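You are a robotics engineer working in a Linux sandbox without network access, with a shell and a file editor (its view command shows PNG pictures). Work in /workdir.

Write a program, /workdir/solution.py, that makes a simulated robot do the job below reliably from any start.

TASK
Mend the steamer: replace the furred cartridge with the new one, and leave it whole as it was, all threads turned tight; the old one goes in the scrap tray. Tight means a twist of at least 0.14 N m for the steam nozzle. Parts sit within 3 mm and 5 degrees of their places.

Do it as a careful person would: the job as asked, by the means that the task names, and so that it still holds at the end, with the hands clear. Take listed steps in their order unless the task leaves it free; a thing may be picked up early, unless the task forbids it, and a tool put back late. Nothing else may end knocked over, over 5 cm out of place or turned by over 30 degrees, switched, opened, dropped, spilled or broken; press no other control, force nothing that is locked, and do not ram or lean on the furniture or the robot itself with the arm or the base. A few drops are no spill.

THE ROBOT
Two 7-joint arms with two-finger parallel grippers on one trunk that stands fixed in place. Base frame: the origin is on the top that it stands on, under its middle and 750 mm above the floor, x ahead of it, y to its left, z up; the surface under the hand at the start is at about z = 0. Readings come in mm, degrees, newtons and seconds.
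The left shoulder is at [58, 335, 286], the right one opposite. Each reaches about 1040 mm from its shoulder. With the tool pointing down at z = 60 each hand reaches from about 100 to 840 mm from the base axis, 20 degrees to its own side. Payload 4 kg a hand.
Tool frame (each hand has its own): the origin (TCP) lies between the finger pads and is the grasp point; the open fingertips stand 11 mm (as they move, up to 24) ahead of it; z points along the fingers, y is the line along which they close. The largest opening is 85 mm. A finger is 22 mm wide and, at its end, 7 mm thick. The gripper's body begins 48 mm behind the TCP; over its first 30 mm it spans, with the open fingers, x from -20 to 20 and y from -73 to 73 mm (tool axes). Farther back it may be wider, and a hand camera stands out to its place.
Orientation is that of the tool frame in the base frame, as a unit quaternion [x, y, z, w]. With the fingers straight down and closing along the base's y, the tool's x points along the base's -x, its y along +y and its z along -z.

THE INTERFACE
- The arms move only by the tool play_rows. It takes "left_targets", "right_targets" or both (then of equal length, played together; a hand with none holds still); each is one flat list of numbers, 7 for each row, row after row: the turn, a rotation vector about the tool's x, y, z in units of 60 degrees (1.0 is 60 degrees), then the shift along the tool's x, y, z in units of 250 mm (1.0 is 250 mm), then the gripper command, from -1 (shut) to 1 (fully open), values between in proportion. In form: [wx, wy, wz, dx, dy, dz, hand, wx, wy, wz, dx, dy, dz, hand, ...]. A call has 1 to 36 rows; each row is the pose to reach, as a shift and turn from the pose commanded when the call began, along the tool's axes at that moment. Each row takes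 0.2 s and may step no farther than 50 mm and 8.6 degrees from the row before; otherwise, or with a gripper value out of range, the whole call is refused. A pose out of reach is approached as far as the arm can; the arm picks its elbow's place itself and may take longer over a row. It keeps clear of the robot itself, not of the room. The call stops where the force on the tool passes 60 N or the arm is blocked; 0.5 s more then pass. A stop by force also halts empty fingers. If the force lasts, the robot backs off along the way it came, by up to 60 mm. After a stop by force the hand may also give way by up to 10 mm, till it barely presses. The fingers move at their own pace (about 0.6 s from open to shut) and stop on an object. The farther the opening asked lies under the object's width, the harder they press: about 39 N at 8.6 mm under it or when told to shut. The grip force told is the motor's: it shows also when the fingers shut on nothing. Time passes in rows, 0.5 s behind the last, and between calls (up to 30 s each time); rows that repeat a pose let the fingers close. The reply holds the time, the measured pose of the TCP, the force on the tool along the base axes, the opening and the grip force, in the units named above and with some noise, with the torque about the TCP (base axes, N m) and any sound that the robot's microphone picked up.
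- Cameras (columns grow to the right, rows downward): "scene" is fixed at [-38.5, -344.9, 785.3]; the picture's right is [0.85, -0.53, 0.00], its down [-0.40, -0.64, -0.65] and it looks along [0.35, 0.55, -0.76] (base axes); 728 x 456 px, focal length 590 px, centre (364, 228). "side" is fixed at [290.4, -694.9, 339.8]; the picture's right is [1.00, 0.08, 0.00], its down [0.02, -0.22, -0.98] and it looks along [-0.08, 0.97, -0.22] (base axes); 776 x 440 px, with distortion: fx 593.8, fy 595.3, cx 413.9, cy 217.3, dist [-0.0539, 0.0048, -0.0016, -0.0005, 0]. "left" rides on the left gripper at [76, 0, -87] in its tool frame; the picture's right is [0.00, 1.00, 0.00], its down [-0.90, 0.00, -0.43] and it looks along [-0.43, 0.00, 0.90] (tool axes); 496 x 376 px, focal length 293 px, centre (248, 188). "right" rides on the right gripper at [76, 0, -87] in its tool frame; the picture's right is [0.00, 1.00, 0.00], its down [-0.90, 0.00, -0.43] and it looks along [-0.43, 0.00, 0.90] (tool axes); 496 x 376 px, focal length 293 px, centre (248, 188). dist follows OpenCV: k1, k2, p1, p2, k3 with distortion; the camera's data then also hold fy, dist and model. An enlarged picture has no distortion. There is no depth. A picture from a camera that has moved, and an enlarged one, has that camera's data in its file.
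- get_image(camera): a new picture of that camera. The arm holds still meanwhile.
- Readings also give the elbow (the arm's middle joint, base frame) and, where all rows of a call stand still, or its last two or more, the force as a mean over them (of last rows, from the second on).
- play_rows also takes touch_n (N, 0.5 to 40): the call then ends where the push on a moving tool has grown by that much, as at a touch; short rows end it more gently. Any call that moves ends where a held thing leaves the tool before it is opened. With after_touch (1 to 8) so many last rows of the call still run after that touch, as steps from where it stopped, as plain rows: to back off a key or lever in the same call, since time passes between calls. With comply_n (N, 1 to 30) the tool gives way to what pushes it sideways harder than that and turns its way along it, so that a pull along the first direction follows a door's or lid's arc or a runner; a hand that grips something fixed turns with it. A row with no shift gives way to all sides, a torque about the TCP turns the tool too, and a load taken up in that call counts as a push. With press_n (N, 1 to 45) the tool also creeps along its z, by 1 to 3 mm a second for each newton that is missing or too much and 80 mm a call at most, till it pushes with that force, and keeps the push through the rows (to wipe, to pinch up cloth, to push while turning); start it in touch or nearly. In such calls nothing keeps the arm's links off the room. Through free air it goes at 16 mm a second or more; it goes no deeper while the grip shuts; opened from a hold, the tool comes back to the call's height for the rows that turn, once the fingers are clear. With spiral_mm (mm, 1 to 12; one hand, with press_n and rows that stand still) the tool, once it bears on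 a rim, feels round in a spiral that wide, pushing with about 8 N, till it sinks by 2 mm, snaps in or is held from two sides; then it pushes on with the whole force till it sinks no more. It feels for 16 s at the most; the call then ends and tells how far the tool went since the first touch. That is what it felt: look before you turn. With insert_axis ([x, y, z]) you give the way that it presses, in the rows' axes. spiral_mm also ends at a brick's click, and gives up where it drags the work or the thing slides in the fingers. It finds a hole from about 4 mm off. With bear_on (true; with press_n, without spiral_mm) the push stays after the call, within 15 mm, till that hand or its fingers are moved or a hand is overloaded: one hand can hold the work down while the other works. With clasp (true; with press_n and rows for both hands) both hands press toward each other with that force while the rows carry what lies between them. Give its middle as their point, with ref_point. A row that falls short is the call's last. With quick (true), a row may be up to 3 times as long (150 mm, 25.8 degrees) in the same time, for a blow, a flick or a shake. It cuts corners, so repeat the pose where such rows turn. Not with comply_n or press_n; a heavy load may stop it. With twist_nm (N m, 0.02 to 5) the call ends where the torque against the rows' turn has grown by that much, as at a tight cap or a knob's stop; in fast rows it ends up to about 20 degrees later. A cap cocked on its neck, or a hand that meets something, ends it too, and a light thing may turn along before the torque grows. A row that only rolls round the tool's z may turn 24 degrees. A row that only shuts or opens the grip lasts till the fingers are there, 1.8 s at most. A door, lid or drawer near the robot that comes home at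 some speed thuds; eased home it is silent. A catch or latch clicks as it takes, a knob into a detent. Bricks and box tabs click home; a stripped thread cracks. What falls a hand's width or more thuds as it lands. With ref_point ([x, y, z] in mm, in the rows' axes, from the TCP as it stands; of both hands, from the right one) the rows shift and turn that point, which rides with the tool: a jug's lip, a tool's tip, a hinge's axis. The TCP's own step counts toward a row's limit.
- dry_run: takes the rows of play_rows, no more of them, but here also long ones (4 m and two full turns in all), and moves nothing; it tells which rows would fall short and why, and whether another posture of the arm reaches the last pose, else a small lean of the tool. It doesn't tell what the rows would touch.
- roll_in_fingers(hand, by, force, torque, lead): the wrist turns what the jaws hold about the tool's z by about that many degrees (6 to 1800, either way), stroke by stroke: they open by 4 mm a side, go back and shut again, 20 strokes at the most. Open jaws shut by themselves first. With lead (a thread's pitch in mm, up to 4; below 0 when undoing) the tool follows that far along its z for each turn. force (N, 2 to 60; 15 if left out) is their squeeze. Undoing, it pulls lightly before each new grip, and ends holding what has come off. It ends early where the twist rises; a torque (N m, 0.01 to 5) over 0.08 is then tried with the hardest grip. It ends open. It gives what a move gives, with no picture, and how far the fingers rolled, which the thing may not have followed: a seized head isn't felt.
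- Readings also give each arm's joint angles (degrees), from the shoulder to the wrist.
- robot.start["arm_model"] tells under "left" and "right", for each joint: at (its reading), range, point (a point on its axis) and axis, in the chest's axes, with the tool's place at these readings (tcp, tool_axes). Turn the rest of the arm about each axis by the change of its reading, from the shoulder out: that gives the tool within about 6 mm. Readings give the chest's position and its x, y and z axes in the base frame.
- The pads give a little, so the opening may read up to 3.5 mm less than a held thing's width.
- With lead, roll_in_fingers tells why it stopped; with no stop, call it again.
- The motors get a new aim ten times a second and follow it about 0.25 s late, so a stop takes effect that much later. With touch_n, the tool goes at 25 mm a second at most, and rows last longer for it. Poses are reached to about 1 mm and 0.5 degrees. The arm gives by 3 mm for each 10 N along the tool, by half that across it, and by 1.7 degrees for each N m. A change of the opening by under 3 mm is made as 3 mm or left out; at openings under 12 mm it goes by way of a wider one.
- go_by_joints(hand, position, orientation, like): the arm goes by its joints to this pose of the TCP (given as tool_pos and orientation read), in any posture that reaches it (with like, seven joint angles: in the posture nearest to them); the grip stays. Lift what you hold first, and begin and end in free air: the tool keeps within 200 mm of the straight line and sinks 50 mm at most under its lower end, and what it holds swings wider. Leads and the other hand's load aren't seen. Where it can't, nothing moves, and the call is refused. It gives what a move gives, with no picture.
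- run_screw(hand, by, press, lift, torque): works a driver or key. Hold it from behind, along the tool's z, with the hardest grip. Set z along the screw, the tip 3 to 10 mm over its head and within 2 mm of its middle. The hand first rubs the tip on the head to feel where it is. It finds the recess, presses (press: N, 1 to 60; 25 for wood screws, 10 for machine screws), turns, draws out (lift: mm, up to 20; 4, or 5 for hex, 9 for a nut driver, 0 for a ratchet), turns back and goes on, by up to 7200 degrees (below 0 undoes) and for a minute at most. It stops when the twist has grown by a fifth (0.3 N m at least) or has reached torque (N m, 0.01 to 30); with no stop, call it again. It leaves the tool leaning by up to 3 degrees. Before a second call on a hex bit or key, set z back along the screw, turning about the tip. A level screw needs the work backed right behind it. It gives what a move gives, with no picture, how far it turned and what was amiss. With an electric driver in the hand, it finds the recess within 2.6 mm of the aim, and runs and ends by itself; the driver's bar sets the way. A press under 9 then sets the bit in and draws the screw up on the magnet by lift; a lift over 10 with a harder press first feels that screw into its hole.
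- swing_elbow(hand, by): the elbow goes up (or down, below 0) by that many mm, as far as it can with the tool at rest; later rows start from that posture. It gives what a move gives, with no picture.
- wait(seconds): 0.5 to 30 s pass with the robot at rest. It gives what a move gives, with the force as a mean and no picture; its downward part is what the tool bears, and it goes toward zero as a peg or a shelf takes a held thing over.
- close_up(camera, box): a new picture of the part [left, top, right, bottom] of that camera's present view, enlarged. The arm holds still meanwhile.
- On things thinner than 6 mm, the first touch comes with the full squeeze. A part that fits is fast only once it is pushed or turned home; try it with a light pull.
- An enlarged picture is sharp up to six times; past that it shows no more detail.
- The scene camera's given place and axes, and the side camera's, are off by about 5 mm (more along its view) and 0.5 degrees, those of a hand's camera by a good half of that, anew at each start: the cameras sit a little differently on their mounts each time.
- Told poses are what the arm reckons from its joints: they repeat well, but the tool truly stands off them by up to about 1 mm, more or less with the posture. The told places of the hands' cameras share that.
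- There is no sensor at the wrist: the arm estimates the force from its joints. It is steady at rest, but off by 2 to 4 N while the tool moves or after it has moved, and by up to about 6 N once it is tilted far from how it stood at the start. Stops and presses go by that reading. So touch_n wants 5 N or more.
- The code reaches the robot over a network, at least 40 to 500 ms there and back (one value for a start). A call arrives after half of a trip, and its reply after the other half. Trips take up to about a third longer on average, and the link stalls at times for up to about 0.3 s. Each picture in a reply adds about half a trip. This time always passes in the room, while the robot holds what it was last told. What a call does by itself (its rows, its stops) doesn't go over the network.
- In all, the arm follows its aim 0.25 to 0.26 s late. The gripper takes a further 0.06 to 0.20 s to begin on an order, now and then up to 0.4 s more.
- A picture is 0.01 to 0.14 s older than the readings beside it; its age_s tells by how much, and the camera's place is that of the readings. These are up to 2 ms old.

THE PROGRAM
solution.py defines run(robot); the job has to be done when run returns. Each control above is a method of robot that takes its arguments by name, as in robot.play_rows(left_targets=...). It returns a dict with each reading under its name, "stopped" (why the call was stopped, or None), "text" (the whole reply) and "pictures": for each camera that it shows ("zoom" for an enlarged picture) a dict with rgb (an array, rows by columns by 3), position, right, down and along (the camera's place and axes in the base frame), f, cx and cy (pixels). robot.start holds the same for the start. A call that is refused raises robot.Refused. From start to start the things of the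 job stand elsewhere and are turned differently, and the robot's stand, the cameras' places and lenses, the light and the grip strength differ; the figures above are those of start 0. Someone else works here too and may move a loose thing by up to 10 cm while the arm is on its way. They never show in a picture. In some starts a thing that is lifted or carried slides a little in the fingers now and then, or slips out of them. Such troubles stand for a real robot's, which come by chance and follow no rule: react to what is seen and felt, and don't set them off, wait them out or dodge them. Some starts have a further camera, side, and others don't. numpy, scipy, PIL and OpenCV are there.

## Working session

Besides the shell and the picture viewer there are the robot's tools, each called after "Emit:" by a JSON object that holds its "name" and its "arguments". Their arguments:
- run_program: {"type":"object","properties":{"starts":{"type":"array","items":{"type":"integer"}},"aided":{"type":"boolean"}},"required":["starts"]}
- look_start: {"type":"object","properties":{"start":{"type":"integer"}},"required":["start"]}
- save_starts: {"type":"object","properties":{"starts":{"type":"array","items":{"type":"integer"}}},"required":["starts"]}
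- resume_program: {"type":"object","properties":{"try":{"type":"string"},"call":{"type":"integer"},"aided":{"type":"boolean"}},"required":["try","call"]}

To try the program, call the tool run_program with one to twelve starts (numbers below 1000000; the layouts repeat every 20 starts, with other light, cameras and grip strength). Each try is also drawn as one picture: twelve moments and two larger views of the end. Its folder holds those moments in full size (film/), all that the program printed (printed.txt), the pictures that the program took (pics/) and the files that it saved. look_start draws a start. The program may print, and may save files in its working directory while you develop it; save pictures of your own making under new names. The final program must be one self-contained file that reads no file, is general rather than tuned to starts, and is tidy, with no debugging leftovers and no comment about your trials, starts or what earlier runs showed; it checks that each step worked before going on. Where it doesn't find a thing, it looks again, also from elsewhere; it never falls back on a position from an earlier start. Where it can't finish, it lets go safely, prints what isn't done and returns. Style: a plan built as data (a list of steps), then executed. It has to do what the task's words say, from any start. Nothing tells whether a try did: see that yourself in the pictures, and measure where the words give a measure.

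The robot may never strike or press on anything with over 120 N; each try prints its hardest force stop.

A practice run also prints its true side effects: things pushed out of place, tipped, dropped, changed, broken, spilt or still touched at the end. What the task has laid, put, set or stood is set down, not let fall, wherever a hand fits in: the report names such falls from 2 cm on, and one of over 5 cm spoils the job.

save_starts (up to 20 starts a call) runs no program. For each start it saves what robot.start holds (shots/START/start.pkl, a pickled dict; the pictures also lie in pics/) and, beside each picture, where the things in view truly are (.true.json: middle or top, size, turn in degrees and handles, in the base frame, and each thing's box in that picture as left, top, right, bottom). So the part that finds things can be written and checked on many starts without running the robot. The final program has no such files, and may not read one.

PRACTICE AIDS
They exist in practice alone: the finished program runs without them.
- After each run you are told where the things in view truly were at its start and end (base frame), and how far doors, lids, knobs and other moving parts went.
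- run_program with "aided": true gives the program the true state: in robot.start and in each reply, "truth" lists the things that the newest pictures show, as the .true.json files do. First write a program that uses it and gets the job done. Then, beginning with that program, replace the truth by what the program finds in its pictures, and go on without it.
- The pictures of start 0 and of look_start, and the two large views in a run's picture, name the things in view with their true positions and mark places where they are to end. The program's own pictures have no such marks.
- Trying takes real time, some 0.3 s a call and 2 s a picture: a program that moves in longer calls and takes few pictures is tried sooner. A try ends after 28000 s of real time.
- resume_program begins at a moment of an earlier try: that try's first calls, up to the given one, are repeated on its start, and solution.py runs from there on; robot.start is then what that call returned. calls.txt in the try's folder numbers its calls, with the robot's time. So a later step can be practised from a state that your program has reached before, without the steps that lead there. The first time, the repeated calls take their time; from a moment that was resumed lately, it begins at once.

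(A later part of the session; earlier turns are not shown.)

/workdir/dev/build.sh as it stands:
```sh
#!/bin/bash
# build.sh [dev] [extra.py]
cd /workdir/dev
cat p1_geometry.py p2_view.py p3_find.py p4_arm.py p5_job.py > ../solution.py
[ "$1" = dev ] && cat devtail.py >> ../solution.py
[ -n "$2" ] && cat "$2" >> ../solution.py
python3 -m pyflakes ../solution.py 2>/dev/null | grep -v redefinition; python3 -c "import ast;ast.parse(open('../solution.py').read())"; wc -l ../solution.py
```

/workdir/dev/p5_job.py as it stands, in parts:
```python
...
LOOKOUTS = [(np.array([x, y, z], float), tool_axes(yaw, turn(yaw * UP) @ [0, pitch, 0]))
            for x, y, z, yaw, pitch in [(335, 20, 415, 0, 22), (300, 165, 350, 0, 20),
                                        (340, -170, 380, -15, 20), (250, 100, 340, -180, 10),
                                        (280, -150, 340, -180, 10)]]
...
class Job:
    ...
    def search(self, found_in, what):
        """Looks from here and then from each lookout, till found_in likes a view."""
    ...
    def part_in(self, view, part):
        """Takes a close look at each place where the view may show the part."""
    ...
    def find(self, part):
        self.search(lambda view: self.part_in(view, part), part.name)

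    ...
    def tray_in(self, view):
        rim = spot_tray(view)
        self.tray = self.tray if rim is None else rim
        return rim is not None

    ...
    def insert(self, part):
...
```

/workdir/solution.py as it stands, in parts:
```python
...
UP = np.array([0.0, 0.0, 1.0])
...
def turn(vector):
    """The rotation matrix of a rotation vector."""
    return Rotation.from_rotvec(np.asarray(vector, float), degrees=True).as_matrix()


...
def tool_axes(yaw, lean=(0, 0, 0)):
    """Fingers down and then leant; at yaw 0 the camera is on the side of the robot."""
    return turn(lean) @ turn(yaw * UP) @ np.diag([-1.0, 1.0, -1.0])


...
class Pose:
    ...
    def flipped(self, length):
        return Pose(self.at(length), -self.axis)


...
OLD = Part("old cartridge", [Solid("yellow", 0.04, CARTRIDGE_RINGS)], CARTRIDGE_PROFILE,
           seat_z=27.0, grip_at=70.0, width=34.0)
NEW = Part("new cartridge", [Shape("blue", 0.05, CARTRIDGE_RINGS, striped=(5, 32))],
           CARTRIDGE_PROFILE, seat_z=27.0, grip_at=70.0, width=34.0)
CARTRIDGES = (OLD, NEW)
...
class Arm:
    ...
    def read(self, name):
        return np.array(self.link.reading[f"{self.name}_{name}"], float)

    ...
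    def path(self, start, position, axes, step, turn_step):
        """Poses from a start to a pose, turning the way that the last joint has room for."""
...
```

```bash
cd /workdir/dev; wc p5_job.py; head -c 29000 p5_job.py
```

```text
  793  3986 36807 p5_job.py

# ---------------------------------------------------------------- the job

HOVER = 70.0
LOW_THINGS = 110.0  # the height that is allowed for whatever else stands among the parts
STROKE = 176.0
YAWS = range(-165, 181, 15)
SURE = 0.55         # quality of a fit, for a part where it is expected
FAINT = 0.38        # for one in the shade of the hand that is about to shut on it
CONVINCING = 0.68   # and for one anywhere else
NEAR_SEAT = 20.0    # of the nozzle's turn; from here on it is felt home
TIGHT = 0.14        # N m, the least twist that the nozzle has to bear
HARD_STOP = 0.7     # N m, the rise of the torque reading at which turning ends
DOUBT = 0.3         # cost of each mm by which a hand enters space that was not seen empty
REST = np.array([330.0, 620.0, 380.0])
MEETINGS = [np.array([380.0, 110.0, 215.0]), np.array([330.0, 100.0, 260.0])]
LOOKOUTS = [(np.array([x, y, z], float), tool_axes(yaw, turn(yaw * UP) @ [0, pitch, 0]))
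            for x, y, z, yaw, pitch in [(335, 20, 415, 0, 22), (300, 165, 350, 0, 20),
                                        (340, -170, 380, -15, 20), (250, 100, 340, -180, 10),
                                        (280, -150, 340, -180, 10)]]


class Choice(namedtuple("Choice", "cost arm position axes opening")):
    """A pose that a hand might take."""

    def like(self, other):
        return (self.arm is other.arm and np.linalg.norm(self.position - other.position) < 20
                and np.linalg.norm(turn_between(self.axes, other.axes)) < 20)


class Job:
    """What is known of the table, and the steps that work on it."""

    def __init__(self, robot):
        self.link = Link(robot)
        self.arm, self.idle = Arm(self.link, "right"), Arm(self.link, "left")
        self.poses = {}     # of the parts that are in no hand, as last seen
        self.mounted = [BASE, OLD, NOZZLE, DOME]
        self.tray = None
        self.table = TableMap()
        self.spoilt = []    # places where the hand or a part has met something unforeseen

    # ---- moving among the things

    def bodies(self, without=None):
        """Points on each of the things whose place is known."""
        bodies = [pose.place(part.surface) for part, pose in self.poses.items()
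                  if part is not without]
        if self.tray is not None:
            rim = np.linspace(self.tray, np.roll(self.tray, 1, axis=0), 30).reshape(-1, 3)
            bodies.append(np.vstack([rim - drop * UP for drop in (0, 10, 20)]))
        return bodies

    def obstacles(self, without=None):
        column = circles([(48, z) for z in range(0, 260, 12)], 32)
        columns = [at_height(arm.shoulder, 0) + column for arm in (self.arm, self.idle)]
        return np.vstack(self.bodies(without) + columns)

    def safe_height(self, *all_axes):
        tops = [pose.place(part.surface)[:, 2].max() for part, pose in self.poses.items()]
        hang = max(self.arm.hang(axes) for axes in (*all_axes, tool_axes(0)))
        return max([LOW_THINGS, *tops]) + 14 + hang

    def rise(self, *all_axes):
        arm = self.arm
        height = self.safe_height(arm.axes, *all_axes)
        if arm.position[2] < height - 4:
            arm.move(at_height(arm.position, height), step=15)

    def travel(self, position, axes):
        """Goes up, across over everything, and down to a pose."""
        arm = self.arm
        height = self.safe_height(arm.axes, axes)
        if apart(position, arm.position) > 8 or np.linalg.norm(turn_between(arm.axes, axes)) > 8:
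            self.rise(axes)
            arm.move(at_height(position, max(height, position[2])), axes, step=25)
        elif position[2] < arm.position[2]:
            arm.move(at_height(position, max(position[2], min(height, arm.position[2]))), axes)
        else:
            arm.move(position, axes)
        if apart(position, arm.position) > 12 or (
                arm.position[2] > position[2] + 0.5 and not arm.feel(position)):
            self.spoilt.append((position, axes))
            raise Trouble(f"something is in the way of the {arm.name} arm")

    def rate(self, arm, options, opening, without=None):
        """Those (cost, position, axes) options that leave a hand room, at their full cost."""
        points = self.obstacles(without)
        for cost, position, axes in options:
            roll = abs(wrapped(yaw_and_lean(axes)[0] - arm.easy_yaw(position)))
            room = clearance(position, axes, opening, points)
            tried = sum(np.linalg.norm(np.cross(position - place, way[:, 2])) < 15
                        and angle_between(axes[:, 1], way[:, 1]) < 25 for place, way in self.spoilt)
            if roll < 150 and room > 1:
                cost += 0.1 * max(roll - 100, 0) + 15 * tried - min(room, 14)
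                yield Choice(cost, arm, position, axes, opening)

    def choose(self, choices, purpose):
        """The cheapest choice that its arm can reach, which then is the arm at work."""
        failed = []
        for choice in sorted(choices, key=lambda entry: entry.cost):
            if len(failed) < 90 and not any(choice.like(other) for other in failed):
                if choice.arm is not self.arm:
                    self.change_arms()
                height = self.safe_height(self.arm.axes, choice.axes)
                if self.arm.reaches(choice.position, choice.axes, height, HOVER):
                    return choice
                failed.append(choice)
        raise Trouble(f"there is no way to {purpose}")

    def rest(self, arm):
        """Takes an arm out to its side, above all things, and there brings its elbow up."""
        position = REST * [1, arm.side, 1]
        axes = tool_axes(arm.easy_yaw(position))
        if arm.position[2] < 320:
            arm.move(at_height(arm.position, 330))
        if np.linalg.norm(arm.position - position) > 5:
            arm.move(position, axes)
        like = [-arm.side * bearing_of(position - arm.shoulder), 10, 0, 85, 0, 85, 0]
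        for _ in range(4):
            if np.abs(arm.read("joint angles") - like).max() > 50:
                with contextlib.suppress(Trouble):
                    arm.go_by_joints(position, axes, like)

    def change_arms(self):
        self.rest(self.arm)
        self.arm, self.idle = self.idle, self.arm

    def suit_arm_to(self, place):
        """Changes arms if the other one reaches a place with more ease."""
        if self.idle.strain(place) < self.arm.strain(place):
            if self.arm.held:
                self.set_aside(self.arm.held)
            self.change_arms()

    # ---- seeing

    def look(self, points=None, margin=15.0):
        view = self.arm.look(points, margin)
        if self.arm.held:
            view.block(self.arm.held_pose().place(self.arm.held.surface * 1.03))
        return view

    def note(self, part, pose):
        """Keeps a part's pose; a part of the steamer tells where all of it is."""
        if part in self.mounted:
            for other in self.mounted:
                z = self.poses[other].foot[2] if other in self.poses else other.seat_z
                self.poses[other] = Pose(at_height(pose.foot, z))
        elif (part in CARTRIDGES and pose.tilt < 25 and pose.foot[2] < NECK_Z - 6
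              and apart(pose.at(part.length), self.poses[BASE].foot) < 9):
            self.mounted.append(part)
            self.poses[part] = Pose(at_height(self.poses[BASE].foot, pose.foot[2]))
        else:
            self.poses[part] = pose

    def levels(self, part):
        if part in self.mounted:
            return [self.poses[part].foot[2] if part in self.poses else part.seat_z]
        return [0.0, PLATE_Z, part.seat_z]

    def sight(self, part, guess=None, sure=SURE):
        """Measures a part near a guess, by a close look. Returns whether it is there."""
        expected, guess = guess is None, guess or self.poses[part]
        loose = part not in self.mounted
        view = self.look(guess.place(NECK.points if part is BASE else part.surface))
        if part is BASE and len(self.mounted) > 1:
            view.block(guess.place(circles([(18.5, NECK_Z), (18.5, 98)])))
        freedom = ANY_WAY if loose else ON_LEVEL if self.arm.calibrated else UPRIGHT
        pose, quality = fit(view, part.shapes, guess, freedom)
        if quality < 0.8:
            pose, quality = best([(pose, quality), spot(view, part, self.levels(part), freedom)])
        expected &= apart(pose.at(part.middle), guess.at(part.middle)) < 12
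        if (quality < (sure if expected else CONVINCING)
                or not -12 < pose.place(part.surface)[:, 2].min() < 140):
            return False
        if part in CARTRIDGES and pose.axis @ (guess.axis if part is NEW else UP) < 0:
            pose = pose.flipped(part.length)
        if part is NEW:
            pose = stripes_down(view, pose)
        if pose.tilt < 9 and part is not DOME:
            pose = Pose(pose.at(0.85 * part.length) - 0.85 * part.length * UP)
        elif pose.tilt > 171:
            pose = Pose(pose.foot, -UP)
        self.note(part, pose)
        return True

    def search(self, found_in, what):
        """Looks from here and then from each lookout, till found_in likes a view."""
        arm = self.arm
        self.rise()
        if found_in(self.look()):
            return
        for position, axes in LOOKOUTS:
            if arm.side > 0:
                mirror = np.diag([1.0, -1.0, 1.0])
                position, axes = mirror @ position, mirror @ axes @ mirror
            arm.move(position, axes)
            if found_in(self.look()):
                return
        raise Trouble(f"the {what} is nowhere to be seen")

    def part_in(self, view, part):
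        """Takes a close look at each place where the view may show the part."""
        tried = []
        for guess in guesses(view, part, self.levels(part), part not in self.mounted):
            pixel = view.project(guess.at(part.middle))
            if len(tried) < 4 and all(np.linalg.norm(pixel - other) > 15 for other in tried):
                tried.append(pixel)
                if self.sight(part, guess):
                    return True
        return False

    def find(self, part):
        self.search(lambda view: self.part_in(view, part), part.name)

    def known(self, part):
        """The pose of a part, which is searched for if there is none."""
        if part not in self.poses:
            self.find(part)
        return self.poses[part]

    def tray_in(self, view):
        rim = spot_tray(view)
        self.tray = self.tray if rim is None else rim
        return rim is not None

    def viewpoints(self, place):
        """The (cost, position, axes) from which the camera sees a place past what is held."""
        arm, height = self.arm, max(self.safe_height(), 165)
        yaw = arm.yaw if arm.held is DOME else arm.easy_yaw(place)
        asides = {None: [(0, 0), (0, 90), (0, -90)], DOME: [(0, 165), (0, -165)]}
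        for off, aside in itertools.product(YAWS, asides.get(arm.held, [(45, 0)])):
            axes = tool_axes(yaw + off)
            position = at_height(place - axes[:, :2] @ aside, height)
            cost = abs(off) / 15 + abs(aside[1]) / 30 + apart(position, arm.position) / 200
            yield cost, position, axes

    def visit(self, part):
        """Measures a part from close by."""
        for _ in range(3):
            before = self.known(part).at(part.middle)
            choice = self.choose(self.rate(self.arm, self.viewpoints(before), self.arm.opening),
                                 f"get near the {part.name}")
            self.travel(choice.position, choice.axes)
            if not self.sight(part):
                self.find(part)
            elif apart(before, self.poses[part].at(part.middle)) < 15:
                return
        raise Trouble(f"the {part.name} does not stay where it was seen")

    def measure_steamer(self):
        """Visits the part by which the steamer is best seen as it now is."""
        self.visit(next((part for part in (DOME, NOZZLE) if part in self.mounted), BASE))

    def calibrate(self, hand):
        """Finds how the camera sits on a hand, by views of the dome's knob from several sides."""
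        if self.arm.name != hand:
            self.change_arms()
        self.measure_steamer()
        arm, pose, sightings = self.arm, self.poses[DOME], []
        low = pose.at(DOME.length)[2] + 18
        yaw = arm.easy_yaw(pose.foot)
        for roll, aside, up in [(-88, 0, HOVER), (-88, 0, 0), (88, 0, 0), (88, 40, HOVER)]:
            axes = tool_axes(yaw + roll)
            arm.move(at_height(pose.foot - aside * axes[:, 0], low + up), axes)
            view = arm.look(pose.place(KNOB.points))
            seen, quality = fit(view, [KNOB], pose, UPRIGHT, reaches=(9, 5, 2.5, 1.2, 1))
            if quality < SURE:
                raise Trouble("the dome's knob is no longer in view")
            sightings.append((view, seen.at(KNOB.middle)))
        mount, middle, miss = camera_mount(sightings, pose.at(KNOB.middle)[2])
        if miss > 1.0:
            raise Trouble("the views of the steamer do not agree")
        arm.mount, arm.calibrated = mount, True
        self.note(DOME, Pose(middle))

    # ---- taking hold

    def top_grasps(self, part, pose, yaw):
        """The ways to take a part by its top, best at a yaw."""
        slants = (0,) if part in self.mounted else (0, 18, -18, 33, -33)
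        for off, slant in itertools.product(YAWS, slants):
            axes = tool_axes(yaw + off, swing(UP, pose.axis)) @ turn([0, slant, 0])
            cost = (abs(off) / 60 + abs(slant) / (8 if pose.tilt > 12 else 2)
                    + angle_between(axes[:, 2], -UP) / 10)
            yield cost, pose.at(part.grip_at - 12) - (12 + abs(slant) / 9) * axes[:, 2], axes

    @staticmethod
    def side_grasps(part, pose):
        """The ways to take a part that does not stand across it, near its foot."""
        across = unit(-UP + pose.axis[2] * pose.axis + 1e-3 * level(0))
        rounds, leans = range(-30, 31, 15), (0, 15, 30)
        if pose.tilt > 130:
            rounds, leans = range(0, 360, 20), (30, 45, 60)
        heights = (10,) if part is NOZZLE else (20, 14)
        for about, lean, sign, height, depth in itertools.product(
                rounds, leans, (1, -1), heights, (12, 9)):
            straight = turn(about * pose.axis) @ across
            closing = unit(np.cross(straight, pose.axis))
            fingers = turn(lean * closing) @ straight
            cost = (angle_between(fingers, -UP) / 8 + (sign < 0)
                    + (heights[0] - height + 12 - depth) / 3)
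            yield cost, pose.at(height) - depth * fingers, finger_axes(fingers, sign * closing)

    @staticmethod
    def end_grasps(part, pose):
        """The ways to take a lying part by its two ends, only to lay it down elsewhere."""
        if abs(pose.tilt - 90) < 25:
            for sign, about in itertools.product((1, -1), range(-48, 49, 12)):
                fingers = turn(about * pose.axis) @ unit(-UP + pose.axis[2] * pose.axis)
                position = pose.at(part.length / 2) - (6 + abs(about) / 16) * fingers
                yield 12 + abs(about) / 12, position, finger_axes(fingers, sign * pose.axis)

    def wary(self, options, opening):
        """The options, each dearer for how far the hand goes where something may stand."""
        hand = hand_corners(opening)
        for cost, position, axes in options:
            points = position + hand @ axes.T
            doubt = self.table.doubt(points[points[:, 2] < LOW_THINGS + 15]).max(initial=0)
            touches = sum(apart(position, place) < 80 for place, _ in self.spoilt)
            yield cost + DOUBT * (1 + touches) * doubt, position, axes

    def grasps(self, arm, part, roll):
        """All choices by which an arm might take a part."""
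        pose, opening = self.poses[part], opening_for(part.width)
        if pose.tilt < 35 or part is DOME:
            kinds = [(self.top_grasps(part, pose, arm.easy_yaw(pose.foot) + roll), opening)]
        else:
            wide = opening_for(part.length)
            kinds = [(self.wary(self.side_grasps(part, pose), opening), opening),
                     (self.wary(self.end_grasps(part, pose), wide), wide)]
        extra = 10 * (arm is self.idle) + arm.strain(pose.foot) / 20
        return [choice._replace(cost=choice.cost + extra)
                for options, width in kinds for choice in self.rate(arm, options, width, part)]

    def line_up(self, part, roll):
        """Brings an open hand to hover over a part. Returns the pose in which to shut it."""
        for _ in range(5):
            self.suit_arm_to(self.known(part).foot)
            if apart(self.arm.position, self.poses[part].foot) > 120:
                self.visit(self.seen_by(part))
            before = self.poses[part]
            choices = self.grasps(self.arm, part, roll) + self.grasps(self.idle, part, roll)
            try:
                _, arm, position, axes, arm.opening = self.choose(choices, f"take the {part.name}")
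            except Trouble:
                if part not in self.mounted:
                    del self.poses[part]
                raise
            self.travel(position - HOVER * axes[:, 2], axes)
            if not self.sight(self.seen_by(part)):
                self.find(self.seen_by(part))
                continue
            after = self.poses[part]
            if after.near(before, part.middle, 9, 9):
                rotation = turn(swing(before.axis, after.axis))
                return after.foot + rotation @ (position - before.foot), rotation @ axes
        raise Trouble(f"the {part.name} does not stay where it was seen")

    def seen_by(self, part):
        """A cartridge in the steamer is found by the neck round it."""
        return BASE if part in self.mounted and part in CARTRIDGES else part

    def grasp(self, part, roll=0.0):
        """Shuts a hand on a part where it is."""
        position, axes = self.line_up(part, roll)
        arm, before = self.arm, self.poses[part]
        arm.move(position - HOVER * axes[:, 2], axes)
        self.spoilt.append((position, axes))    # till the grasp has worked
        if not arm.feel(position):
            raise Trouble(f"the fingers met something on their way to the {part.name}")
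        if not self.sight(self.seen_by(part), sure=FAINT):
            raise Trouble(f"the {part.name} is not between the fingers")
        after = self.poses[part]
        shift = at_height(after.at(part.grip_at) - before.at(part.grip_at), 0)
        if np.linalg.norm(shift) > 12 or angle_between(after.axis, before.axis) > 30:
            raise Trouble(f"the {part.name} has been moved")
        if part in self.mounted:
            arm.move(position + shift, axes)
        arm.shut_on(part, by_ends=abs(axes[:, 1] @ before.axis) > 0.8)
        self.spoilt.pop()

    def take(self, part):
        """From here on the grasped part rides with the hand."""
        arm = self.arm
        arm.held, arm.hold = part, self.poses.pop(part).seen_from(*arm.measured())
        if part in self.mounted:
            self.mounted.remove(part)

    def lift(self, part):
        """Draws a grasped part out of its place, and puts it back if more comes along."""
        arm, pose, mounted = self.arm, self.poses[part], list(self.mounted)
        start, away = arm.position, unit(UP + pose.axis) if pose.tilt < 45 else UP
        self.take(part)
        if arm.holds_by_ends():
            away = -arm.axes[:, 2]
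        arm.move(start + 16 * away, step=2)
        arm.move(start + 60 * away, step=4)
        if arm.read("contact_force")[2] < -15:
            arm.feel(start, step=2)
            self.release()
            self.mounted, self.poses[part] = mounted, pose
            raise Trouble(f"the {part.name} is stuck")
        self.rise()

    def pick_up(self, part):
        """Leaves a part in the hand at work, held by its top and clear of all else."""
        if self.arm.held is not part:
            self.grasp(part)
            self.lift(part)
        if self.arm.holds_by_ends():
            self.set_down(self.bare_places(part, margin=35))
            self.grasp(part)
            self.lift(part)
        if self.arm.holds_by_ends():
            raise Trouble(f"the {part.name} can only be had by its ends")
        if angle_between(self.arm.hold.axis, -UP) > 45:
            self.hand_over(part)

    def hand_over(self, part):
        """The other hand takes a part, held across, by its top."""
        giver, taker = self.arm, self.idle
        giver.measure_hold()
        for meeting, bearing in itertools.product(MEETINGS, (90, 120, 60, 145)):
            half = np.radians(angle_between(giver.hold.axis, -UP) / 2)
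            across = np.sin(half) * level(taker.side * bearing)
            axes = Rotation.align_vectors([across + np.cos(half) * UP, across - np.cos(half) * UP],
                                          [giver.hold.axis, UP])[0].as_matrix()
            position = meeting * [1, taker.side, 1]
            taken = self.end_on(part, giver.hold.moved(position, axes), axes)
            if giver.reaches(position, axes, 0, 0) and taker.reaches(*taken, 0, HOVER):
                break
        else:
            raise Trouble("the hands cannot meet")
        self.travel(position, axes)
        position, axes = self.end_on(part, giver.held_pose(), giver.axes)
        taker.opening = opening_for(part.width)
        taker.move(position - HOVER * axes[:, 2], axes)
        giver.measure_hold()
        position, axes = self.end_on(part, giver.held_pose(), giver.axes)
        taker.move(position - 45 * axes[:, 2], axes)
        if not taker.feel(position):
            raise Trouble("the hands met too soon")
        taker.shut_on(part)
        taker.held, taker.hold = part, giver.held_pose().seen_from(*taker.measured())
        giver.let_go()
        self.arm, self.idle = taker, giver
        giver.move(giver.position - 80 * giver.axes[:, 2], step=15)
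        self.rest(giver)

    @staticmethod
    def end_on(part, pose, giver_axes):
        """The grasp from the top on a part that the other hand holds near its foot."""
        closing = unit(np.cross(giver_axes[:, 2], pose.axis))
        return pose.at(max(part.grip_at, part.length - 3)), finger_axes(-pose.axis, closing)

    # ---- setting down

    def carrying(self, place, yaw):
        """The tool's pose with the held part standing on a place, or lying if held by its ends."""
        arm, axes = self.arm, tool_axes(yaw)
        if arm.holds_by_ends():
            return place + arm.held.radius * UP - axes @ arm.hold.at(arm.held.middle), axes
        axes = turn(swing(axes @ arm.hold.axis, UP)) @ axes
        return place - axes @ arm.hold.foot, axes

    def lower_onto(self, place, yaw, above):
        """Lowers the held part toward a place. Returns how far short of it the part stops."""
        position, axes = self.carrying(place, yaw)
        self.travel(position + above * UP, axes)
        self.arm.feel(position - 8 * UP, step=2)
        return self.arm.measured()[0][2] - position[2]

    def release(self):
        """Opens the fingers and lifts them clear."""
        arm, part = self.arm, self.arm.held
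        self.poses[part] = arm.held_pose()
        arm.let_go()
        arm.move(arm.position - HOVER * arm.axes[:, 2], step=15)

    def set_down(self, places):
        """Sets the held part down on that one of the (cost, place) pairs which suits best."""
        arm, part = self.arm, self.arm.held
        arm.measure_hold()
        options = [(cost + abs(off) / 15, *self.carrying(place, arm.yaw + off))
                   for cost, place in places for off in YAWS]
        opening = opening_for(arm.read("grip_width"))
        _, _, position, axes, _ = self.choose(self.rate(arm, self.wary(options, opening), opening),
                                              f"set down the {part.name}")
        place = at_height(arm.hold.moved(position, axes).at(part.middle), places[0][1][2])
        self.travel(at_height(position, self.safe_height(axes)), axes)
        arm.measure_hold()
        if self.lower_onto(place, arm.yaw, above=20) > 8:
            self.spoilt.append((position, axes))
            raise Trouble(f"the {part.name} met something above its place")
        self.release()

    def bare_places(self, part, margin=0.0):
        """(cost, place) pairs on the bare table, near the steamer and out of the way."""
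        places = np.array([(x, y, 0.0) for x in range(170, 480, 10) for y in range(-420, 430, 10)])
        reach = np.linalg.norm((places - self.arm.shoulder)[:, :2], axis=1)
        places = places[(reach > 265) & (reach < 620)]
        known = cKDTree(self.obstacles()[:, :2]).query(places[:, :2])[0]
        for other, pose in self.poses.items():
            keep_off = other.radius + (90 if other in CARTRIDGES else 0)
            distance = np.linalg.norm((places - pose.foot)[:, :2], axis=1)
            known = np.minimum(known, distance - keep_off)
        for place, _ in self.spoilt:
            known = np.minimum(known, np.linalg.norm((places - place)[:, :2], axis=1) + 10)
        for tolerance in TableMap.TOLERANCES:
            room = np.minimum(self.table.room(places, tolerance) + 8, known) - part.radius - margin
            cost = np.linalg.norm(places - self.poses[BASE].foot, axis=1) - 2 * np.minimum(room, 45)
            order = [index for index in np.argsort(cost) if room[index] > 18]
            if order:
                return [((cost[index] - cost.min()) / 20, places[index]) for index in order[:40:8]]
        return []

    # ---- the steps

    def survey(self):
        views = []
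        for position, axes in LOOKOUTS[:3]:
            self.arm.move(position, axes)
            views.append(self.look())
            if NEW not in self.poses:
                self.part_in(views[-1], NEW)
            if self.tray is None:
                self.tray_in(views[-1])
        self.known(NEW)
        if self.tray is None:
            self.search(self.tray_in, "scrap tray")
        for view in views:
            self.table.add(view, self.bodies())

    def set_aside(self, part):
        self.pick_up(part)
        self.set_down(self.bare_places(part))
        if not self.sight(part) or self.poses[part].tilt > 8:
            raise Trouble(f"the {part.name} does not stand where it was put")

    def wind(self, part, angle, **options):
        """Turns the gripped nozzle on its thread. Returns False if a twist ended that."""
        arm, before = self.arm, self.arm.axes
        free = arm.roll(angle, THREAD_LEAD * angle * UP, **options)
        rise = THREAD_LEAD * (angle if free else -turn_between(before, arm.axes)[2])
        self.poses[part] = Pose(self.poses[part].at(rise))
        return free

    def grip_anew(self, part, angle, first_place):
        """Opens after a stroke, rolls back, and shuts over the axis that the hand went round."""
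        arm = self.arm
        middle = (first_place + arm.measured()[0]) / 2
        arm.let_go()
        arm.roll(angle, at_height(middle - arm.position, 0))
        arm.shut_on(part)

    def unscrew(self, part):
        self.grasp(part, roll=-STROKE / 2)
        arm = self.arm
        for stroke in range(12):
            first_place = arm.measured()[0]
            self.wind(part, STROKE, step=15 if stroke else 8)
            if self.poses[part].foot[2] > NOZZLE_LOOSE_Z:
                self.poses[part] = Pose(at_height(self.poses[part].foot, NOZZLE_LOOSE_Z))
                hold, start = self.poses[part].seen_from(*arm.measured()), arm.position
                if arm.move(start + 10 * UP, step=1, touch_n=TOUCH):
                    self.take(part)
                    arm.hold = hold
                    return
                arm.move(start)
            self.grip_anew(part, -STROKE, first_place)
        raise Trouble(f"the {part.name} does not come off")

    def scrap(self, part):
        self.suit_arm_to(self.tray.mean(0))
        self.pick_up(part)
        arm = self.arm
        for _ in range(3):
            before = self.tray.mean(0)
            axes = tool_axes(arm.easy_yaw(before))
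            self.travel(at_height(before - 50 * axes[:, 0], self.safe_height(axes)), axes)
            self.search(self.tray_in, "scrap tray")
            if apart(before, self.tray.mean(0)) < 20:
                break
        middle = at_height(self.tray.mean(0), TRAY_FLOOR_Z)
        self.set_down([(0, middle), *((3, middle + 15 * level(way)) for way in range(0, 360, 60))])
        if not self.lies_in_tray(part):
            raise Trouble(f"the {part.name} is not in the tray")

    def lies_in_tray(self, part):
        self.visit(part)
        self.search(self.tray_in, "scrap tray")
        middle = self.poses[part].at(part.middle)
        rim = self.tray[:, :2].astype(np.float32)
        return cv2.pointPolygonTest(rim, middle[:2].tolist(), True) > 10 and middle[2] < 55

    def inspect_tray(self, part):
        self.suit_arm_to(self.tray.mean(0))
        i
```

```bash
cd /workdir/dev; tail -c +28800 p5_job.py; cat toss.py; cat devtail.py; cat lg.sh; cat sm.py
```

```text
].astype(np.float32)
        return cv2.pointPolygonTest(rim, middle[:2].tolist(), True) > 10 and middle[2] < 55

    def inspect_tray(self, part):
        self.suit_arm_to(self.tray.mean(0))
        if self.arm.held or not self.lies_in_tray(part):
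            self.scrap(part)

    def over_steamer(self, part, z):
        """Brings the part, held truly, to the steamer. Returns where its foot goes, and the yaw."""
        for _ in range(3):
            self.pick_up(part)
            if self.arm.holds_truly():
                self.measure_steamer()
                self.arm.measure_hold()
            if self.arm.holds_truly():
                return at_height(self.poses[BASE].foot, z), self.arm.yaw
            self.set_aside(part)
        raise Trouble(f"the {part.name} sits askew in the fingers")

    def insert(self, part):
        if part is not self.arm.held:
            self.known(part)
        if part not in self.mounted:
            foot, yaw = self.over_steamer(part, part.seat_z)
            arm, depth = self.arm, NECK_Z - part.seat_z
            if self.lower_onto(foot, yaw, above=depth + 10) > depth - 6:
                arm.bear(30, spiral_mm=4)
            if arm.held_pose().foot[2] > NECK_Z - 6:
                raise Trouble(f"the {part.name} does not go into the neck")
            arm.bear(30)
            self.release()
            self.mounted.append(part)
            self.poses[part] = Pose(foot)
        for force in (35, 45):
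            self.measure_steamer()
            proud = self.press(part, force)
            if proud < -5:
                self.mounted.remove(part)
                del self.poses[part]
                raise Trouble(f"the {part.name} is not in the neck")
            if proud < 2:
                return
        raise Trouble(f"the {part.name} does not go home")

    def press(self, part, force):
        """Pushes on a part with the shut fingers. Returns how far over its seat it then is."""
        arm, reach = self.arm, part.length + fingertips(0)
        top = at_height(self.poses[part].foot, part.seat_z + reach)
        self.travel(top + 45 * UP, tool_axes(arm.yaw))
        arm.grip(0.0)
        if not arm.feel(top - 12 * UP, step=2):
            arm.bear(force)
        proud = arm.position[2] - top[2]
        arm.move(top + 45 * UP, step=10)
        arm.grip(opening_for(part.width))
        arm.reckon(anew=True)
        return proud

    def put_on(self, part, z, above):
        """Sets a part on the steamer, lets it settle, and sees that it sits in the middle."""
        foot, yaw = self.over_steamer(part, z)
        short = self.lower_onto(foot, yaw, above)
        if short > 7:
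            raise Trouble(f"the {part.name} does not go down on the steamer")
        if part is DOME:
            self.arm.bear(25)
        self.release()
        view = self.look(Pose(foot).place(part.surface))
        pose, quality = fit(view, part.shapes, Pose(foot), ON_LEVEL)
        if quality < SURE or apart(pose.foot, foot) > 2.5:
            raise Trouble(f"the {part.name} sits askew")
        self.mounted.append(part)
        self.poses[part] = Pose(foot)

    def screw_on(self, part):
        if part not in self.mounted:
            self.put_on(part, NOZZLE_LOOSE_Z, above=40)
        self.grasp(part, roll=STROKE / 2)
        arm, tight = self.arm, self.run_down(part)
        arm.let_go()
        arm.move(arm.position + HOVER * UP, step=15)
        seat = Pose(at_height(self.poses[part].foot, part.seat_z))
        view = self.look(seat.place(part.surface))
        pose, quality = best(fit(view, part.shapes, Pose(seat.at(up)), UPRIGHT) for up in (0, 6))
        proud = pose.foot[2] - part.seat_z if quality > SURE else 0
        self.poses[part] = Pose(seat.at(proud if proud > 4 else 0))
        if proud > 4:
            self.unscrew(part)
            raise Trouble(f"the {part.name} has not gone down its thread")
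        if not tight:
            raise Trouble(f"the {part.name} is not tight")

    def turn_left(self, part):
        """The angle that the nozzle has yet to turn to its seat, by count."""
        return (self.poses[part].foot[2] - part.seat_z) / THREAD_LEAD

    def run_down(self, part):
        """Screws the gripped nozzle down, stroke by stroke. Returns whether it got tight."""
        free = True
        while self.turn_left(part) > -150:
            first_place, before = self.arm.measured()[0], self.turn_left(part)
            if free and before > NEAR_SEAT + 5:
                free = self.wind(part, -min(STROKE, before - NEAR_SEAT), step=8, twist_nm=0.5)
            elif self.tighten(part) > TIGHT * (3 if before > -45 else 2):
                return True
            else:
                free = True
            self.grip_anew(part, before - self.turn_left(part), first_place)
        return False

    def tighten(self, part):
        """Turns on degree by degree and lets go. Returns the twist that the nozzle then bore.

        The torque reading drifts while the arm moves, so the twist is its fall as the hand opens.
        """
        arm, slack = self.arm, self.arm.twist()
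        for _ in range(15):
            if arm.twist() < slack + HARD_STOP:
                self.wind(part, -1.0, step=0.5)
        wound = arm.twist()
        arm.let_go()
        return wound - arm.twist()

    def press_on(self, part):
        if part not in self.mounted:
            self.link.sounds.clear()
            self.put_on(part, part.seat_z, above=15)
        for force in (25, 35, 45, None):
            if any("snap" in sound or "click" in sound for sound in self.link.sounds):
                return
            if force:
                self.press(part, force)
        raise Trouble(f"the {part.name} does not snap home")

    def withdraw(self):
        self.rest(self.arm)
        self.rest(self.idle)

    # ---- when a step goes wrong

    def recover(self):
        """Draws the hands back from whatever they touch; what is held stays held."""
        for arm in (self.idle, self.arm):
            if not arm.held and arm.opening < 50:
                arm.grip(max(opening_for(arm.read("grip_width")), 56))
            if arm.position[2] < 300:
                arm.move(arm.position - 50 * arm.axes[:, 2], step=10)
            if arm is self.idle:
                self.rest(arm)

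    def give_up(self):
        """Sets down what is held and takes the hands away."""
        if self.arm.held:
            self.set_down(self.bare_places(self.arm.held))
        self.rest(self.arm)


Step = namedtuple("Step", "name action arguments", defaults=[()])

PLAN = [
    Step("take the arms out to the sides", Job.withdraw),
    Step("true up the left camera", Job.calibrate, ["left"]),
    Step("true up the right camera", Job.calibrate, ["right"]),
    Step("look over the table", Job.survey),
    Step("set the dome aside", Job.set_aside, [DOME]),
    Step("unscrew the nozzle", Job.unscrew, [NOZZLE]),
    Step("set the nozzle aside", Job.set_aside, [NOZZLE]),
    Step("put the old cartridge in the scrap tray", Job.scrap, [OLD]),
    Step("push the new cartridge home", Job.insert, [NEW]),
    Step("screw the nozzle on tight", Job.screw_on, [NOZZLE]),
    Step("press the dome on", Job.press_on, [DOME]),
    Step("see that the old cartridge is still in the tray", Job.inspect_tray, [OLD]),
    Step("take the hands away", Job.withdraw),
]
ATTEMPTS = 10


def attempt(name, action, *arguments):
    try:
        action(*arguments)
    except Exception as trouble:
        print(f"{name}: {trouble}")
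        return False
    return True


def run(robot):
    job = Job(robot)
    for number, step in enumerate(PLAN):
        for _ in range(ATTEMPTS):
            if attempt(step.name, step.action, job, *step.arguments):
                break
            attempt("draw back", job.recover)
        else:
            attempt("let go", job.give_up)
            print("Not done:", "; ".join(left.name for left in PLAN[number:]))
            return
    print("The steamer is mended.")

# ======== development: let parts fall again and again
_rng = np.random.default_rng()
_home = {}
def _toss(job, part):
    _home.setdefault(NEW, job.poses[NEW].foot if NEW in job.poses else None)
    _home.setdefault(NOZZLE, job.poses[NOZZLE].foot if NOZZLE in job.poses else None)
    job.pick_up(part)
    arm = job.arm
    a, b = job.poses[BASE].foot, job.tray.mean(0) if part is OLD else _home[part]
    if part is NEW or (part is NOZZLE and _rng.random() < 0.5): a, b = b, a
    p = a + _rng.uniform(0.0, 0.9) * (b - a); way = unit(at_height(b - a, 0))
    axes = tool_axes(arm.easy_yaw(p))
    job.travel(at_height(p - 20 * way, job.safe_height(axes)), axes)
    LOG("!!!!! TROUBLE INJECT", part.name, p.round())
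    arm.held = None; arm.opening = min(part.width + 3, 85)
    arm.move(arm.position + 70 * way, step=float(_rng.uniform(4, 20)))
    arm.grip(0.0)
    job.recover()
PLAN[7:7] = [Step("toss", _toss, [p]) for p in _TOSSES]


# ======== development wrapper
import pickle as _pk, traceback as _tb, sys as _sys
np.set_printoptions(precision=2, suppress=True, linewidth=220)
_truth = {}
def LOG(*a):
    with open("log.txt", "a") as f: f.write(" ".join(map(str, a)) + "\n")
_rec = []
_call = Link.call
def _where():
    names = []
    f = _sys._getframe(2)
    while f and f.f_code.co_name not in ("attempt", "run"):
        names.append(f.f_code.co_name); f = f.f_back
    return ">".join(n for n in names[::-1] if n not in ("play", "_play", "<lambda>", "act", "move", "look") and not n.startswith("_"))
def _logged(self, control, **kw):
    r = _call(self, control, **kw)
    _rec.append((control, kw, r, _where()))
    for t in r.get("truth") or []:
        if "centre" in t and "size" in t: _truth[t["name"]] = t
    if control == "dry_run": LOG(f"  dry {_where()} {r['text'][:150]}")
    elif control in ("get_image", "close_up"): LOG(f"#{self.robot._n} pic {_where()}")
    elif control != "play_rows": LOG(f"#{self.robot._n} {control} {r['text'][:600]}")
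    return r
Link.call = _logged
_play0 = Arm.play
def _play(self, poses, **o):
    try: return _play0(self, poses, **o)
    finally:
        r = self.link.reading; p, R = self.measured(); yaw, lean = yaw_and_lean(R)
        extra = [x[:200] for x in r["text"].split("\n") if not x.startswith(("left_", "right_", "chest", "time_s", "left joints", "right joints"))]
        LOG(f"#{self.link.robot._n} {_rec[-1][3]} {self.name[0]} t={r['time_s']} p={p} e={p - poses[-1][0]} y={yaw:.0f} l={lean[:2]} F={self.read('contact_force')} Tz={self.read('wrist_torque')[2]} w={self.read('grip_width')} q7={self.read('joint angles')[6]:.0f} {o or ''} {extra or ''}")
Arm.play = _play
_TN = {DOME: "steam dome", NOZZLE: "steam nozzle", OLD: "furred cartridge", NEW: "new cartridge", BASE: "cap steamer"}
def _tr(part):
    t = _truth.get(_TN[part])
    return f"TRUE c={t['centre']} tilt={t['tilt']} yaw={t['yaw']}" if t else ""
_fit0 = fit
_q = []
def fit(*a, **k):
    r = _fit0(*a, **k); _q.append(round(r[1], 2)); return r
_sight0 = Job.sight
def _sight(self, part, guess=None, **k):
    _q.clear(); ok = _sight0(self, part, guess, **k); p = self.poses.get(part)
    LOG("   SIGHT", part.name, ok, len(_q), _q[0], max(_q), *([p.at(part.length / 2), f"tilt={p.tilt:.1f}"] if ok else []), _tr(part)); return ok
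Job.sight = _sight
_mh0 = Arm.measure_hold
def _mh(self):
    _q.clear(); b = self.hold; r = _mh0(self); p = self.held_pose()
    LOG("   HOLD", self.held.name, len(_q), max(_q), b.foot, b.axis, "->", self.hold.foot, self.hold.axis, p.at(self.held.length / 2), f"tilt={p.tilt:.1f}", _tr(self.held)); return r
Arm.measure_hold = _mh
_cm0 = camera_mount
def camera_mount(s, h):
    r = _cm0(s, h); LOG("   MOUNT", *r, _q[-4:], _tr(BASE)); return r
_sp0 = Job.press
def _sp(self, part, force):
    r = _sp0(self, part, force); LOG("   PROUD", r, _tr(part)); return r
Job.press = _sp
_ti0 = Job.tighten
def _ti(self, part):
    r = _ti0(self, part); LOG("   TWIST", round(r, 2), round(self.turn_left(part)), _tr(part)); return r
Job.tighten = _ti
_ch0 = Job.choose
def _ch(self, choices, purpose):
    c = _ch0(self, choices, purpose); LOG("   CHOICE", purpose, c.arm.name, round(c.cost, 1), c.position, "opening", c.opening, "tilt", round(angle_between(c.axes[:, 2], -UP))); return c
Job.choose = _ch
_att0 = attempt
def attempt(name, action, *a):
    LOG("=====", name)
    def act(*a):
        try: action(*a)
        except Trouble as t: LOG("!!!!! TROUBLE", t); raise
        except Exception: LOG("!!!!! TROUBLE CRASH", _tb.format_exc()[-1500:]); raise
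    return _att0(name, act, *a)
_run0 = run
def run(robot):
    try: _run0(robot)
    except Exception: print(_tb.format_exc()[-700:]); LOG(_tb.format_exc())
    finally: _pk.dump((robot.start, _rec), open("rec.pkl", "wb"))
#!/bin/bash
# lg.sh RUN [from [to [width]]]: the log without routine moves
f=/workdir/runs/$1/log.txt
awk -v a=${2:-0} -v b=${3:-99999} '/^#[0-9]/{n=substr($1,2)+0} n>=a&&n<=b' $f | grep -v "^  dry.*every row\| pic " | sed -e "s/the commanded pose[^']*//; s/the force on the tool changed by as much as was asked/TOUCH/; s/stopped in row \([0-9]*\) ([a-z]* hand)/row\1/; s/  */ /g; s/[a-z_>]*>\([a-z_]*>[a-z_]*\) /\1 /" | cut -c1-${4:-230}
"""sm.py RUNNO: one short summary for each try of a run"""
import glob,sys,re,os
import numpy as np
for d in sorted(glob.glob(f'/workdir/runs/{sys.argv[1]}_start*'),key=lambda s:int(s.split('start')[-1])):
    L=open(d+'/log.txt').read().split('\n'); out=[]
    def F(l): return np.array(re.search(r'F=\[([^\]]*)\]',l).group(1).split(),float)
    pull=[F(l)[2] for l in L if 'scrap>pick_up ' in l and 'F=' in l][:1]
    lat=[np.hypot(*F(l)[:2]) for l in L if 'wind>roll' in l and 'F=' in l] or [0]
    tw=[re.search(r'Tz=(\S+)',l).group(1) for l in L if 'tighten' in l and 'Tz=' in l]
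    pr=[f"{float(l.split()[1]):.1f}" for l in L if 'PROUD' in l]
    yaw=re.findall(r'(?:MOUNT|SIGHT base).*yaw=(-?\d+)','\n'.join(L))
    t=re.findall(r' t=([\d.]+)','\n'.join(L))[-1]
    print(os.path.basename(d),'t',t,'pull',*pull,'lat %.1f'%max(lat),'tw',*tw[-4:],'proud',*pr,'yaw',*yaw[:1],*yaw[-1:],'spiral' if any('spiral_mm' in l for l in L) else '','HO' if any('hand_over' in l for l in L) else '',*re.findall(r'heard: (\w+)','\n'.join(L)))
    n=''
    for l in L:
        if l[:1]=='#': n=l.split()[0]
        if 'TROUBLE' in l or 'Error' in l: print('    ',n,l[:150].replace('!!!!! TROUBLE',''))
```

```bash
cd /workdir/dev; grep -n "TROUBLE" ../runs/037_start94/log.txt | head -20; grep -E "SIGHT|CHOICE|TROUBLE" ../runs/037_start94/log.txt | tail -22 | cut -c1-200
```

```text
188:!!!!! TROUBLE INJECT new cartridge [208. 142.  20.]
214:!!!!! TROUBLE INJECT nozzle [320.  43.   0.]
245:!!!!! TROUBLE INJECT new cartridge [211. 128.  18.]
308:!!!!! TROUBLE INJECT nozzle [293.  26.   0.]
401:!!!!! TROUBLE INJECT new cartridge [227.  38.   6.]
422:!!!!! TROUBLE INJECT old cartridge [320. 178.  21.]
474:!!!!! TROUBLE the old cartridge does not stay where it was seen
513:!!!!! TROUBLE the old cartridge does not stay where it was seen
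551:!!!!! TROUBLE the old cartridge does not stay where it was seen
590:!!!!! TROUBLE the old cartridge does not stay where it was seen
628:!!!!! TROUBLE the old cartridge does not stay where it was seen
667:!!!!! TROUBLE the old cartridge does not stay where it was seen
705:!!!!! TROUBLE the old cartridge does not stay where it was seen
744:!!!!! TROUBLE the old cartridge does not stay where it was seen
782:!!!!! TROUBLE the old cartridge does not stay where it was seen
821:!!!!! TROUBLE the old cartridge does not stay where it was seen
   CHOICE take the old cartridge right 8.2 [267.28 138.97  23.31] opening 85.0 tilt 12
   SIGHT old cartridge True 1 0.99 0.99 [268.56 138.09  16.69] tilt=89.9 TRUE c=[268.0, 138.0, 17.0] tilt=90 yaw=-58.0
   CHOICE take the old cartridge right 1.1 [281.2  146.21  28.65] opening 56.0 tilt 0
   SIGHT old cartridge True 1 1.0 1.0 [268.05 137.83  16.74] tilt=89.3 TRUE c=[268.0, 138.0, 17.0] tilt=90 yaw=-58.0
   CHOICE take the old cartridge right 8.4 [267.22 138.96  23.34] opening 85.0 tilt 12
   SIGHT old cartridge True 1 0.99 0.99 [268.63 138.1   16.64] tilt=89.8 TRUE c=[268.0, 138.0, 17.0] tilt=90 yaw=-58.0
   CHOICE take the old cartridge right 1.2 [281.29 146.21  28.58] opening 56.0 tilt 0
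   SIGHT old cartridge True 1 1.0 1.0 [268.17 137.72  16.72] tilt=89.9 TRUE c=[268.0, 138.0, 17.0] tilt=90 yaw=-58.0
   CHOICE take the old cartridge right 7.9 [267.4  138.89  23.32] opening 85.0 tilt 12
   SIGHT old cartridge True 1 0.99 0.99 [268.67 138.2   16.76] tilt=89.7 TRUE c=[268.0, 138.0, 17.0] tilt=90 yaw=-58.0
!!!!! TROUBLE the old cartridge does not stay where it was seen
   CHOICE take the old cartridge right 1.0 [281.35 146.31  28.68] opening 56.0 tilt 0
   SIGHT old cartridge True 1 1.0 1.0 [268.1  137.64  16.61] tilt=89.6 TRUE c=[268.0, 138.0, 17.0] tilt=90 yaw=-58.0
   CHOICE take the old cartridge right 8.3 [267.31 138.79  23.21] opening 85.0 tilt 12
   SIGHT old cartridge True 1 0.98 0.98 [268.59 138.12  16.56] tilt=89.8 TRUE c=[268.0, 138.0, 17.0] tilt=90 yaw=-58.0
   CHOICE take the old cartridge right 1.4 [281.26 146.22  28.5 ] opening 56.0 tilt 0
   SIGHT old cartridge True 1 1.0 1.0 [268.22 137.62  16.65] tilt=89.6 TRUE c=[268.0, 138.0, 17.0] tilt=90 yaw=-58.0
   CHOICE take the old cartridge right 8.3 [267.42 138.78  23.25] opening 85.0 tilt 12
   SIGHT old cartridge True 1 0.99 0.99 [268.69 138.3   16.9 ] tilt=89.7 TRUE c=[268.0, 138.0, 17.0] tilt=90 yaw=-58.0
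   CHOICE take the old cartridge right 0.6 [281.36 146.41  28.83] opening 56.0 tilt 0
   SIGHT old cartridge True 1 1.0 1.0 [268.23 137.68  16.79] tilt=89.6 TRUE c=[268.0, 138.0, 17.0] tilt=90 yaw=-58.0
!!!!! TROUBLE the old cartridge does not stay where it was seen
```

```bash
cd /workdir/dev; grep -n "TROUBLE" ../runs/037_start97/log.txt | head -20; grep -E "SIGHT|CHOICE|TROUBLE" ../runs/037_start97/log.txt | tail -12 | cut -c1-200
```

```text
168:!!!!! TROUBLE INJECT new cartridge [267. 216.  11.]
194:!!!!! TROUBLE INJECT nozzle [197.  51.   0.]
290:!!!!! TROUBLE INJECT new cartridge [266. 235.  12.]
319:!!!!! TROUBLE INJECT nozzle [201.  46.   0.]
403:!!!!! TROUBLE INJECT new cartridge [273. 106.   6.]
424:!!!!! TROUBLE INJECT old cartridge [341. 157.  20.]
436:!!!!! TROUBLE there is no way to take the old cartridge
453:!!!!! TROUBLE there is no way to take the old cartridge
460:!!!!! TROUBLE there is no way to take the old cartridge
467:!!!!! TROUBLE there is no way to take the old cartridge
474:!!!!! TROUBLE there is no way to take the old cartridge
480:!!!!! TROUBLE there is no way to take the old cartridge
486:!!!!! TROUBLE there is no way to take the old cartridge
492:!!!!! TROUBLE there is no way to take the old cartridge
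498:!!!!! TROUBLE there is no way to take the old cartridge
504:!!!!! TROUBLE there is no way to take the old cartridge
   SIGHT old cartridge True 1 1.0 1.0 [326.82 199.86  15.47] tilt=88.2 TRUE c=[327.0, 199.0, 17.0] tilt=90 yaw=-177.0
!!!!! TROUBLE there is no way to take the old cartridge
   SIGHT old cartridge True 1 1.0 1.0 [326.8  199.92  15.5 ] tilt=88.2 TRUE c=[327.0, 199.0, 17.0] tilt=90 yaw=-177.0
!!!!! TROUBLE there is no way to take the old cartridge
   SIGHT old cartridge True 1 1.0 1.0 [326.79 199.94  15.46] tilt=88.2 TRUE c=[327.0, 199.0, 17.0] tilt=90 yaw=-177.0
!!!!! TROUBLE there is no way to take the old cartridge
   SIGHT old cartridge True 1 1.0 1.0 [326.8  199.93  15.46] tilt=88.1 TRUE c=[327.0, 199.0, 17.0] tilt=90 yaw=-177.0
!!!!! TROUBLE there is no way to take the old cartridge
   SIGHT old cartridge True 1 1.0 1.0 [326.79 199.94  15.46] tilt=88.2 TRUE c=[327.0, 199.0, 17.0] tilt=90 yaw=-177.0
!!!!! TROUBLE there is no way to take the old cartridge
   SIGHT old cartridge True 1 1.0 1.0 [326.81 199.94  15.5 ] tilt=88.3 TRUE c=[327.0, 199.0, 17.0] tilt=90 yaw=-177.0
!!!!! TROUBLE there is no way to take the old cartridge
```

```bash
cd /workdir/dev; python3 - <<'E'
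import re
s=open('p5_job.py').read()
old="""        if part in CARTRIDGES and pose.axis @ (guess.axis if part is NEW else UP) < 0:
            pose = pose.flipped(part.length)
"""
new="""        way_up = UP if part is OLD and abs(pose.axis[2]) > 0.5 else guess.axis
        if part in CARTRIDGES and pose.axis @ way_up < 0:
            pose = pose.flipped(part.length)
"""
assert old in s; s=s.replace(old,new)
old="""    def find(self, part):
        self.search(lambda view: self.part_in(view, part), part.name)
"""
new="""    def find(self, part):
        def shows_part(view):
            self.tray_in(view)      # what has moved the part may have moved the tray too
            return self.part_in(view, part)

        self.search(shows_part, part.name)
"""
assert old in s; s=s.replace(old,new)
open('p5_job.py','w').write(s)
E
./build.sh
cat > t65.py <<'E'
import sys; sys.path.insert(0,'/workdir')
from solution import *
cam=np.array([76,0,-87.]); R=np.column_stack([[0,1,0],[-.9,0,-.43],[-.43,0,.9]])
def cover(L):
    out=[]
    for x in range(800,-1,-50):
        row=''
        for y in range(700,-701,-50):
            c='.'
            for i,(p,a) in enumerate(L):
                l=(np.array([x,y,20])-(p+a@cam))@(a@R)
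                u=l[:2]/l[2]*293
                if l[2]>0 and abs(u[0])<230 and abs(u[1])<170 and not (abs(u[0])<110 and u[1]>60): c=str(i); break
            row+=c+' '
        out.append(f"{x:4d} "+row)
    print('\n'.join(out))
def mk(x,y,z,yaw,pitch): return (np.array([x,y,z],float),tool_axes(yaw,turn(yaw*UP)@[0,pitch,0]))
cover(LOOKOUTS+[mk(400,-400,380,-90,10)])
E
python3 t65.py
```

```text
1640 ../solution.py
 800 . . . . . . . . . . . . . . . . . . . . . . . . . . 5 5 5 
 750 . . . . . . . . . . . . . . . . . . . . . . 5 5 5 5 5 5 5 
 700 . . . . . . . . . . . . 2 2 . . . . . 5 5 5 5 5 5 5 5 5 5 
 650 . . . . . . . . . . . . 2 2 2 2 . . . 5 5 5 5 5 5 5 5 5 5 
 600 . . . . . . 0 0 0 0 . 2 2 2 2 . . . 0 0 0 0 5 5 5 5 5 5 . 
 550 . . . . 1 1 0 0 0 0 . 2 2 2 2 1 1 1 0 0 0 0 5 2 2 5 . . . 
 500 . . . . 1 1 0 0 0 0 . 2 2 2 2 1 1 1 0 0 0 0 5 2 2 2 2 . . 
 450 . . . . 1 1 0 0 0 0 . 2 2 2 2 1 1 1 0 0 0 0 2 2 2 2 . . . 
 400 . . . . 1 1 0 0 0 0 0 0 0 0 0 0 0 0 0 0 0 0 2 2 2 2 . . . 
 350 . . . . 1 1 0 0 0 0 0 0 0 0 0 0 0 0 0 0 0 0 2 2 2 2 . . . 
 300 . . . . 1 1 0 0 0 0 0 0 0 0 0 0 0 0 0 0 0 0 2 2 2 5 . . . 
 250 . . . . 1 1 0 0 0 0 0 0 0 0 0 0 0 0 0 0 0 0 2 2 2 5 . . . 
 200 . . . . 1 1 0 0 0 0 0 0 0 0 0 0 0 0 0 0 0 0 2 2 2 5 5 5 . 
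 150 . . . . . 1 0 0 0 0 0 0 0 0 0 0 0 0 0 0 0 0 2 2 4 5 5 5 5 
 100 . . . . . 1 0 0 0 0 0 0 0 0 0 0 0 0 0 0 0 0 2 2 4 5 5 5 5 
  50 . . . . . 3 0 0 0 0 0 0 0 0 0 0 0 0 0 0 0 0 2 2 4 5 5 5 5 
   0 . . . . . 3 3 3 3 . 4 4 4 4 . . 3 3 3 3 . 4 4 4 4 . 5 5 5 
```

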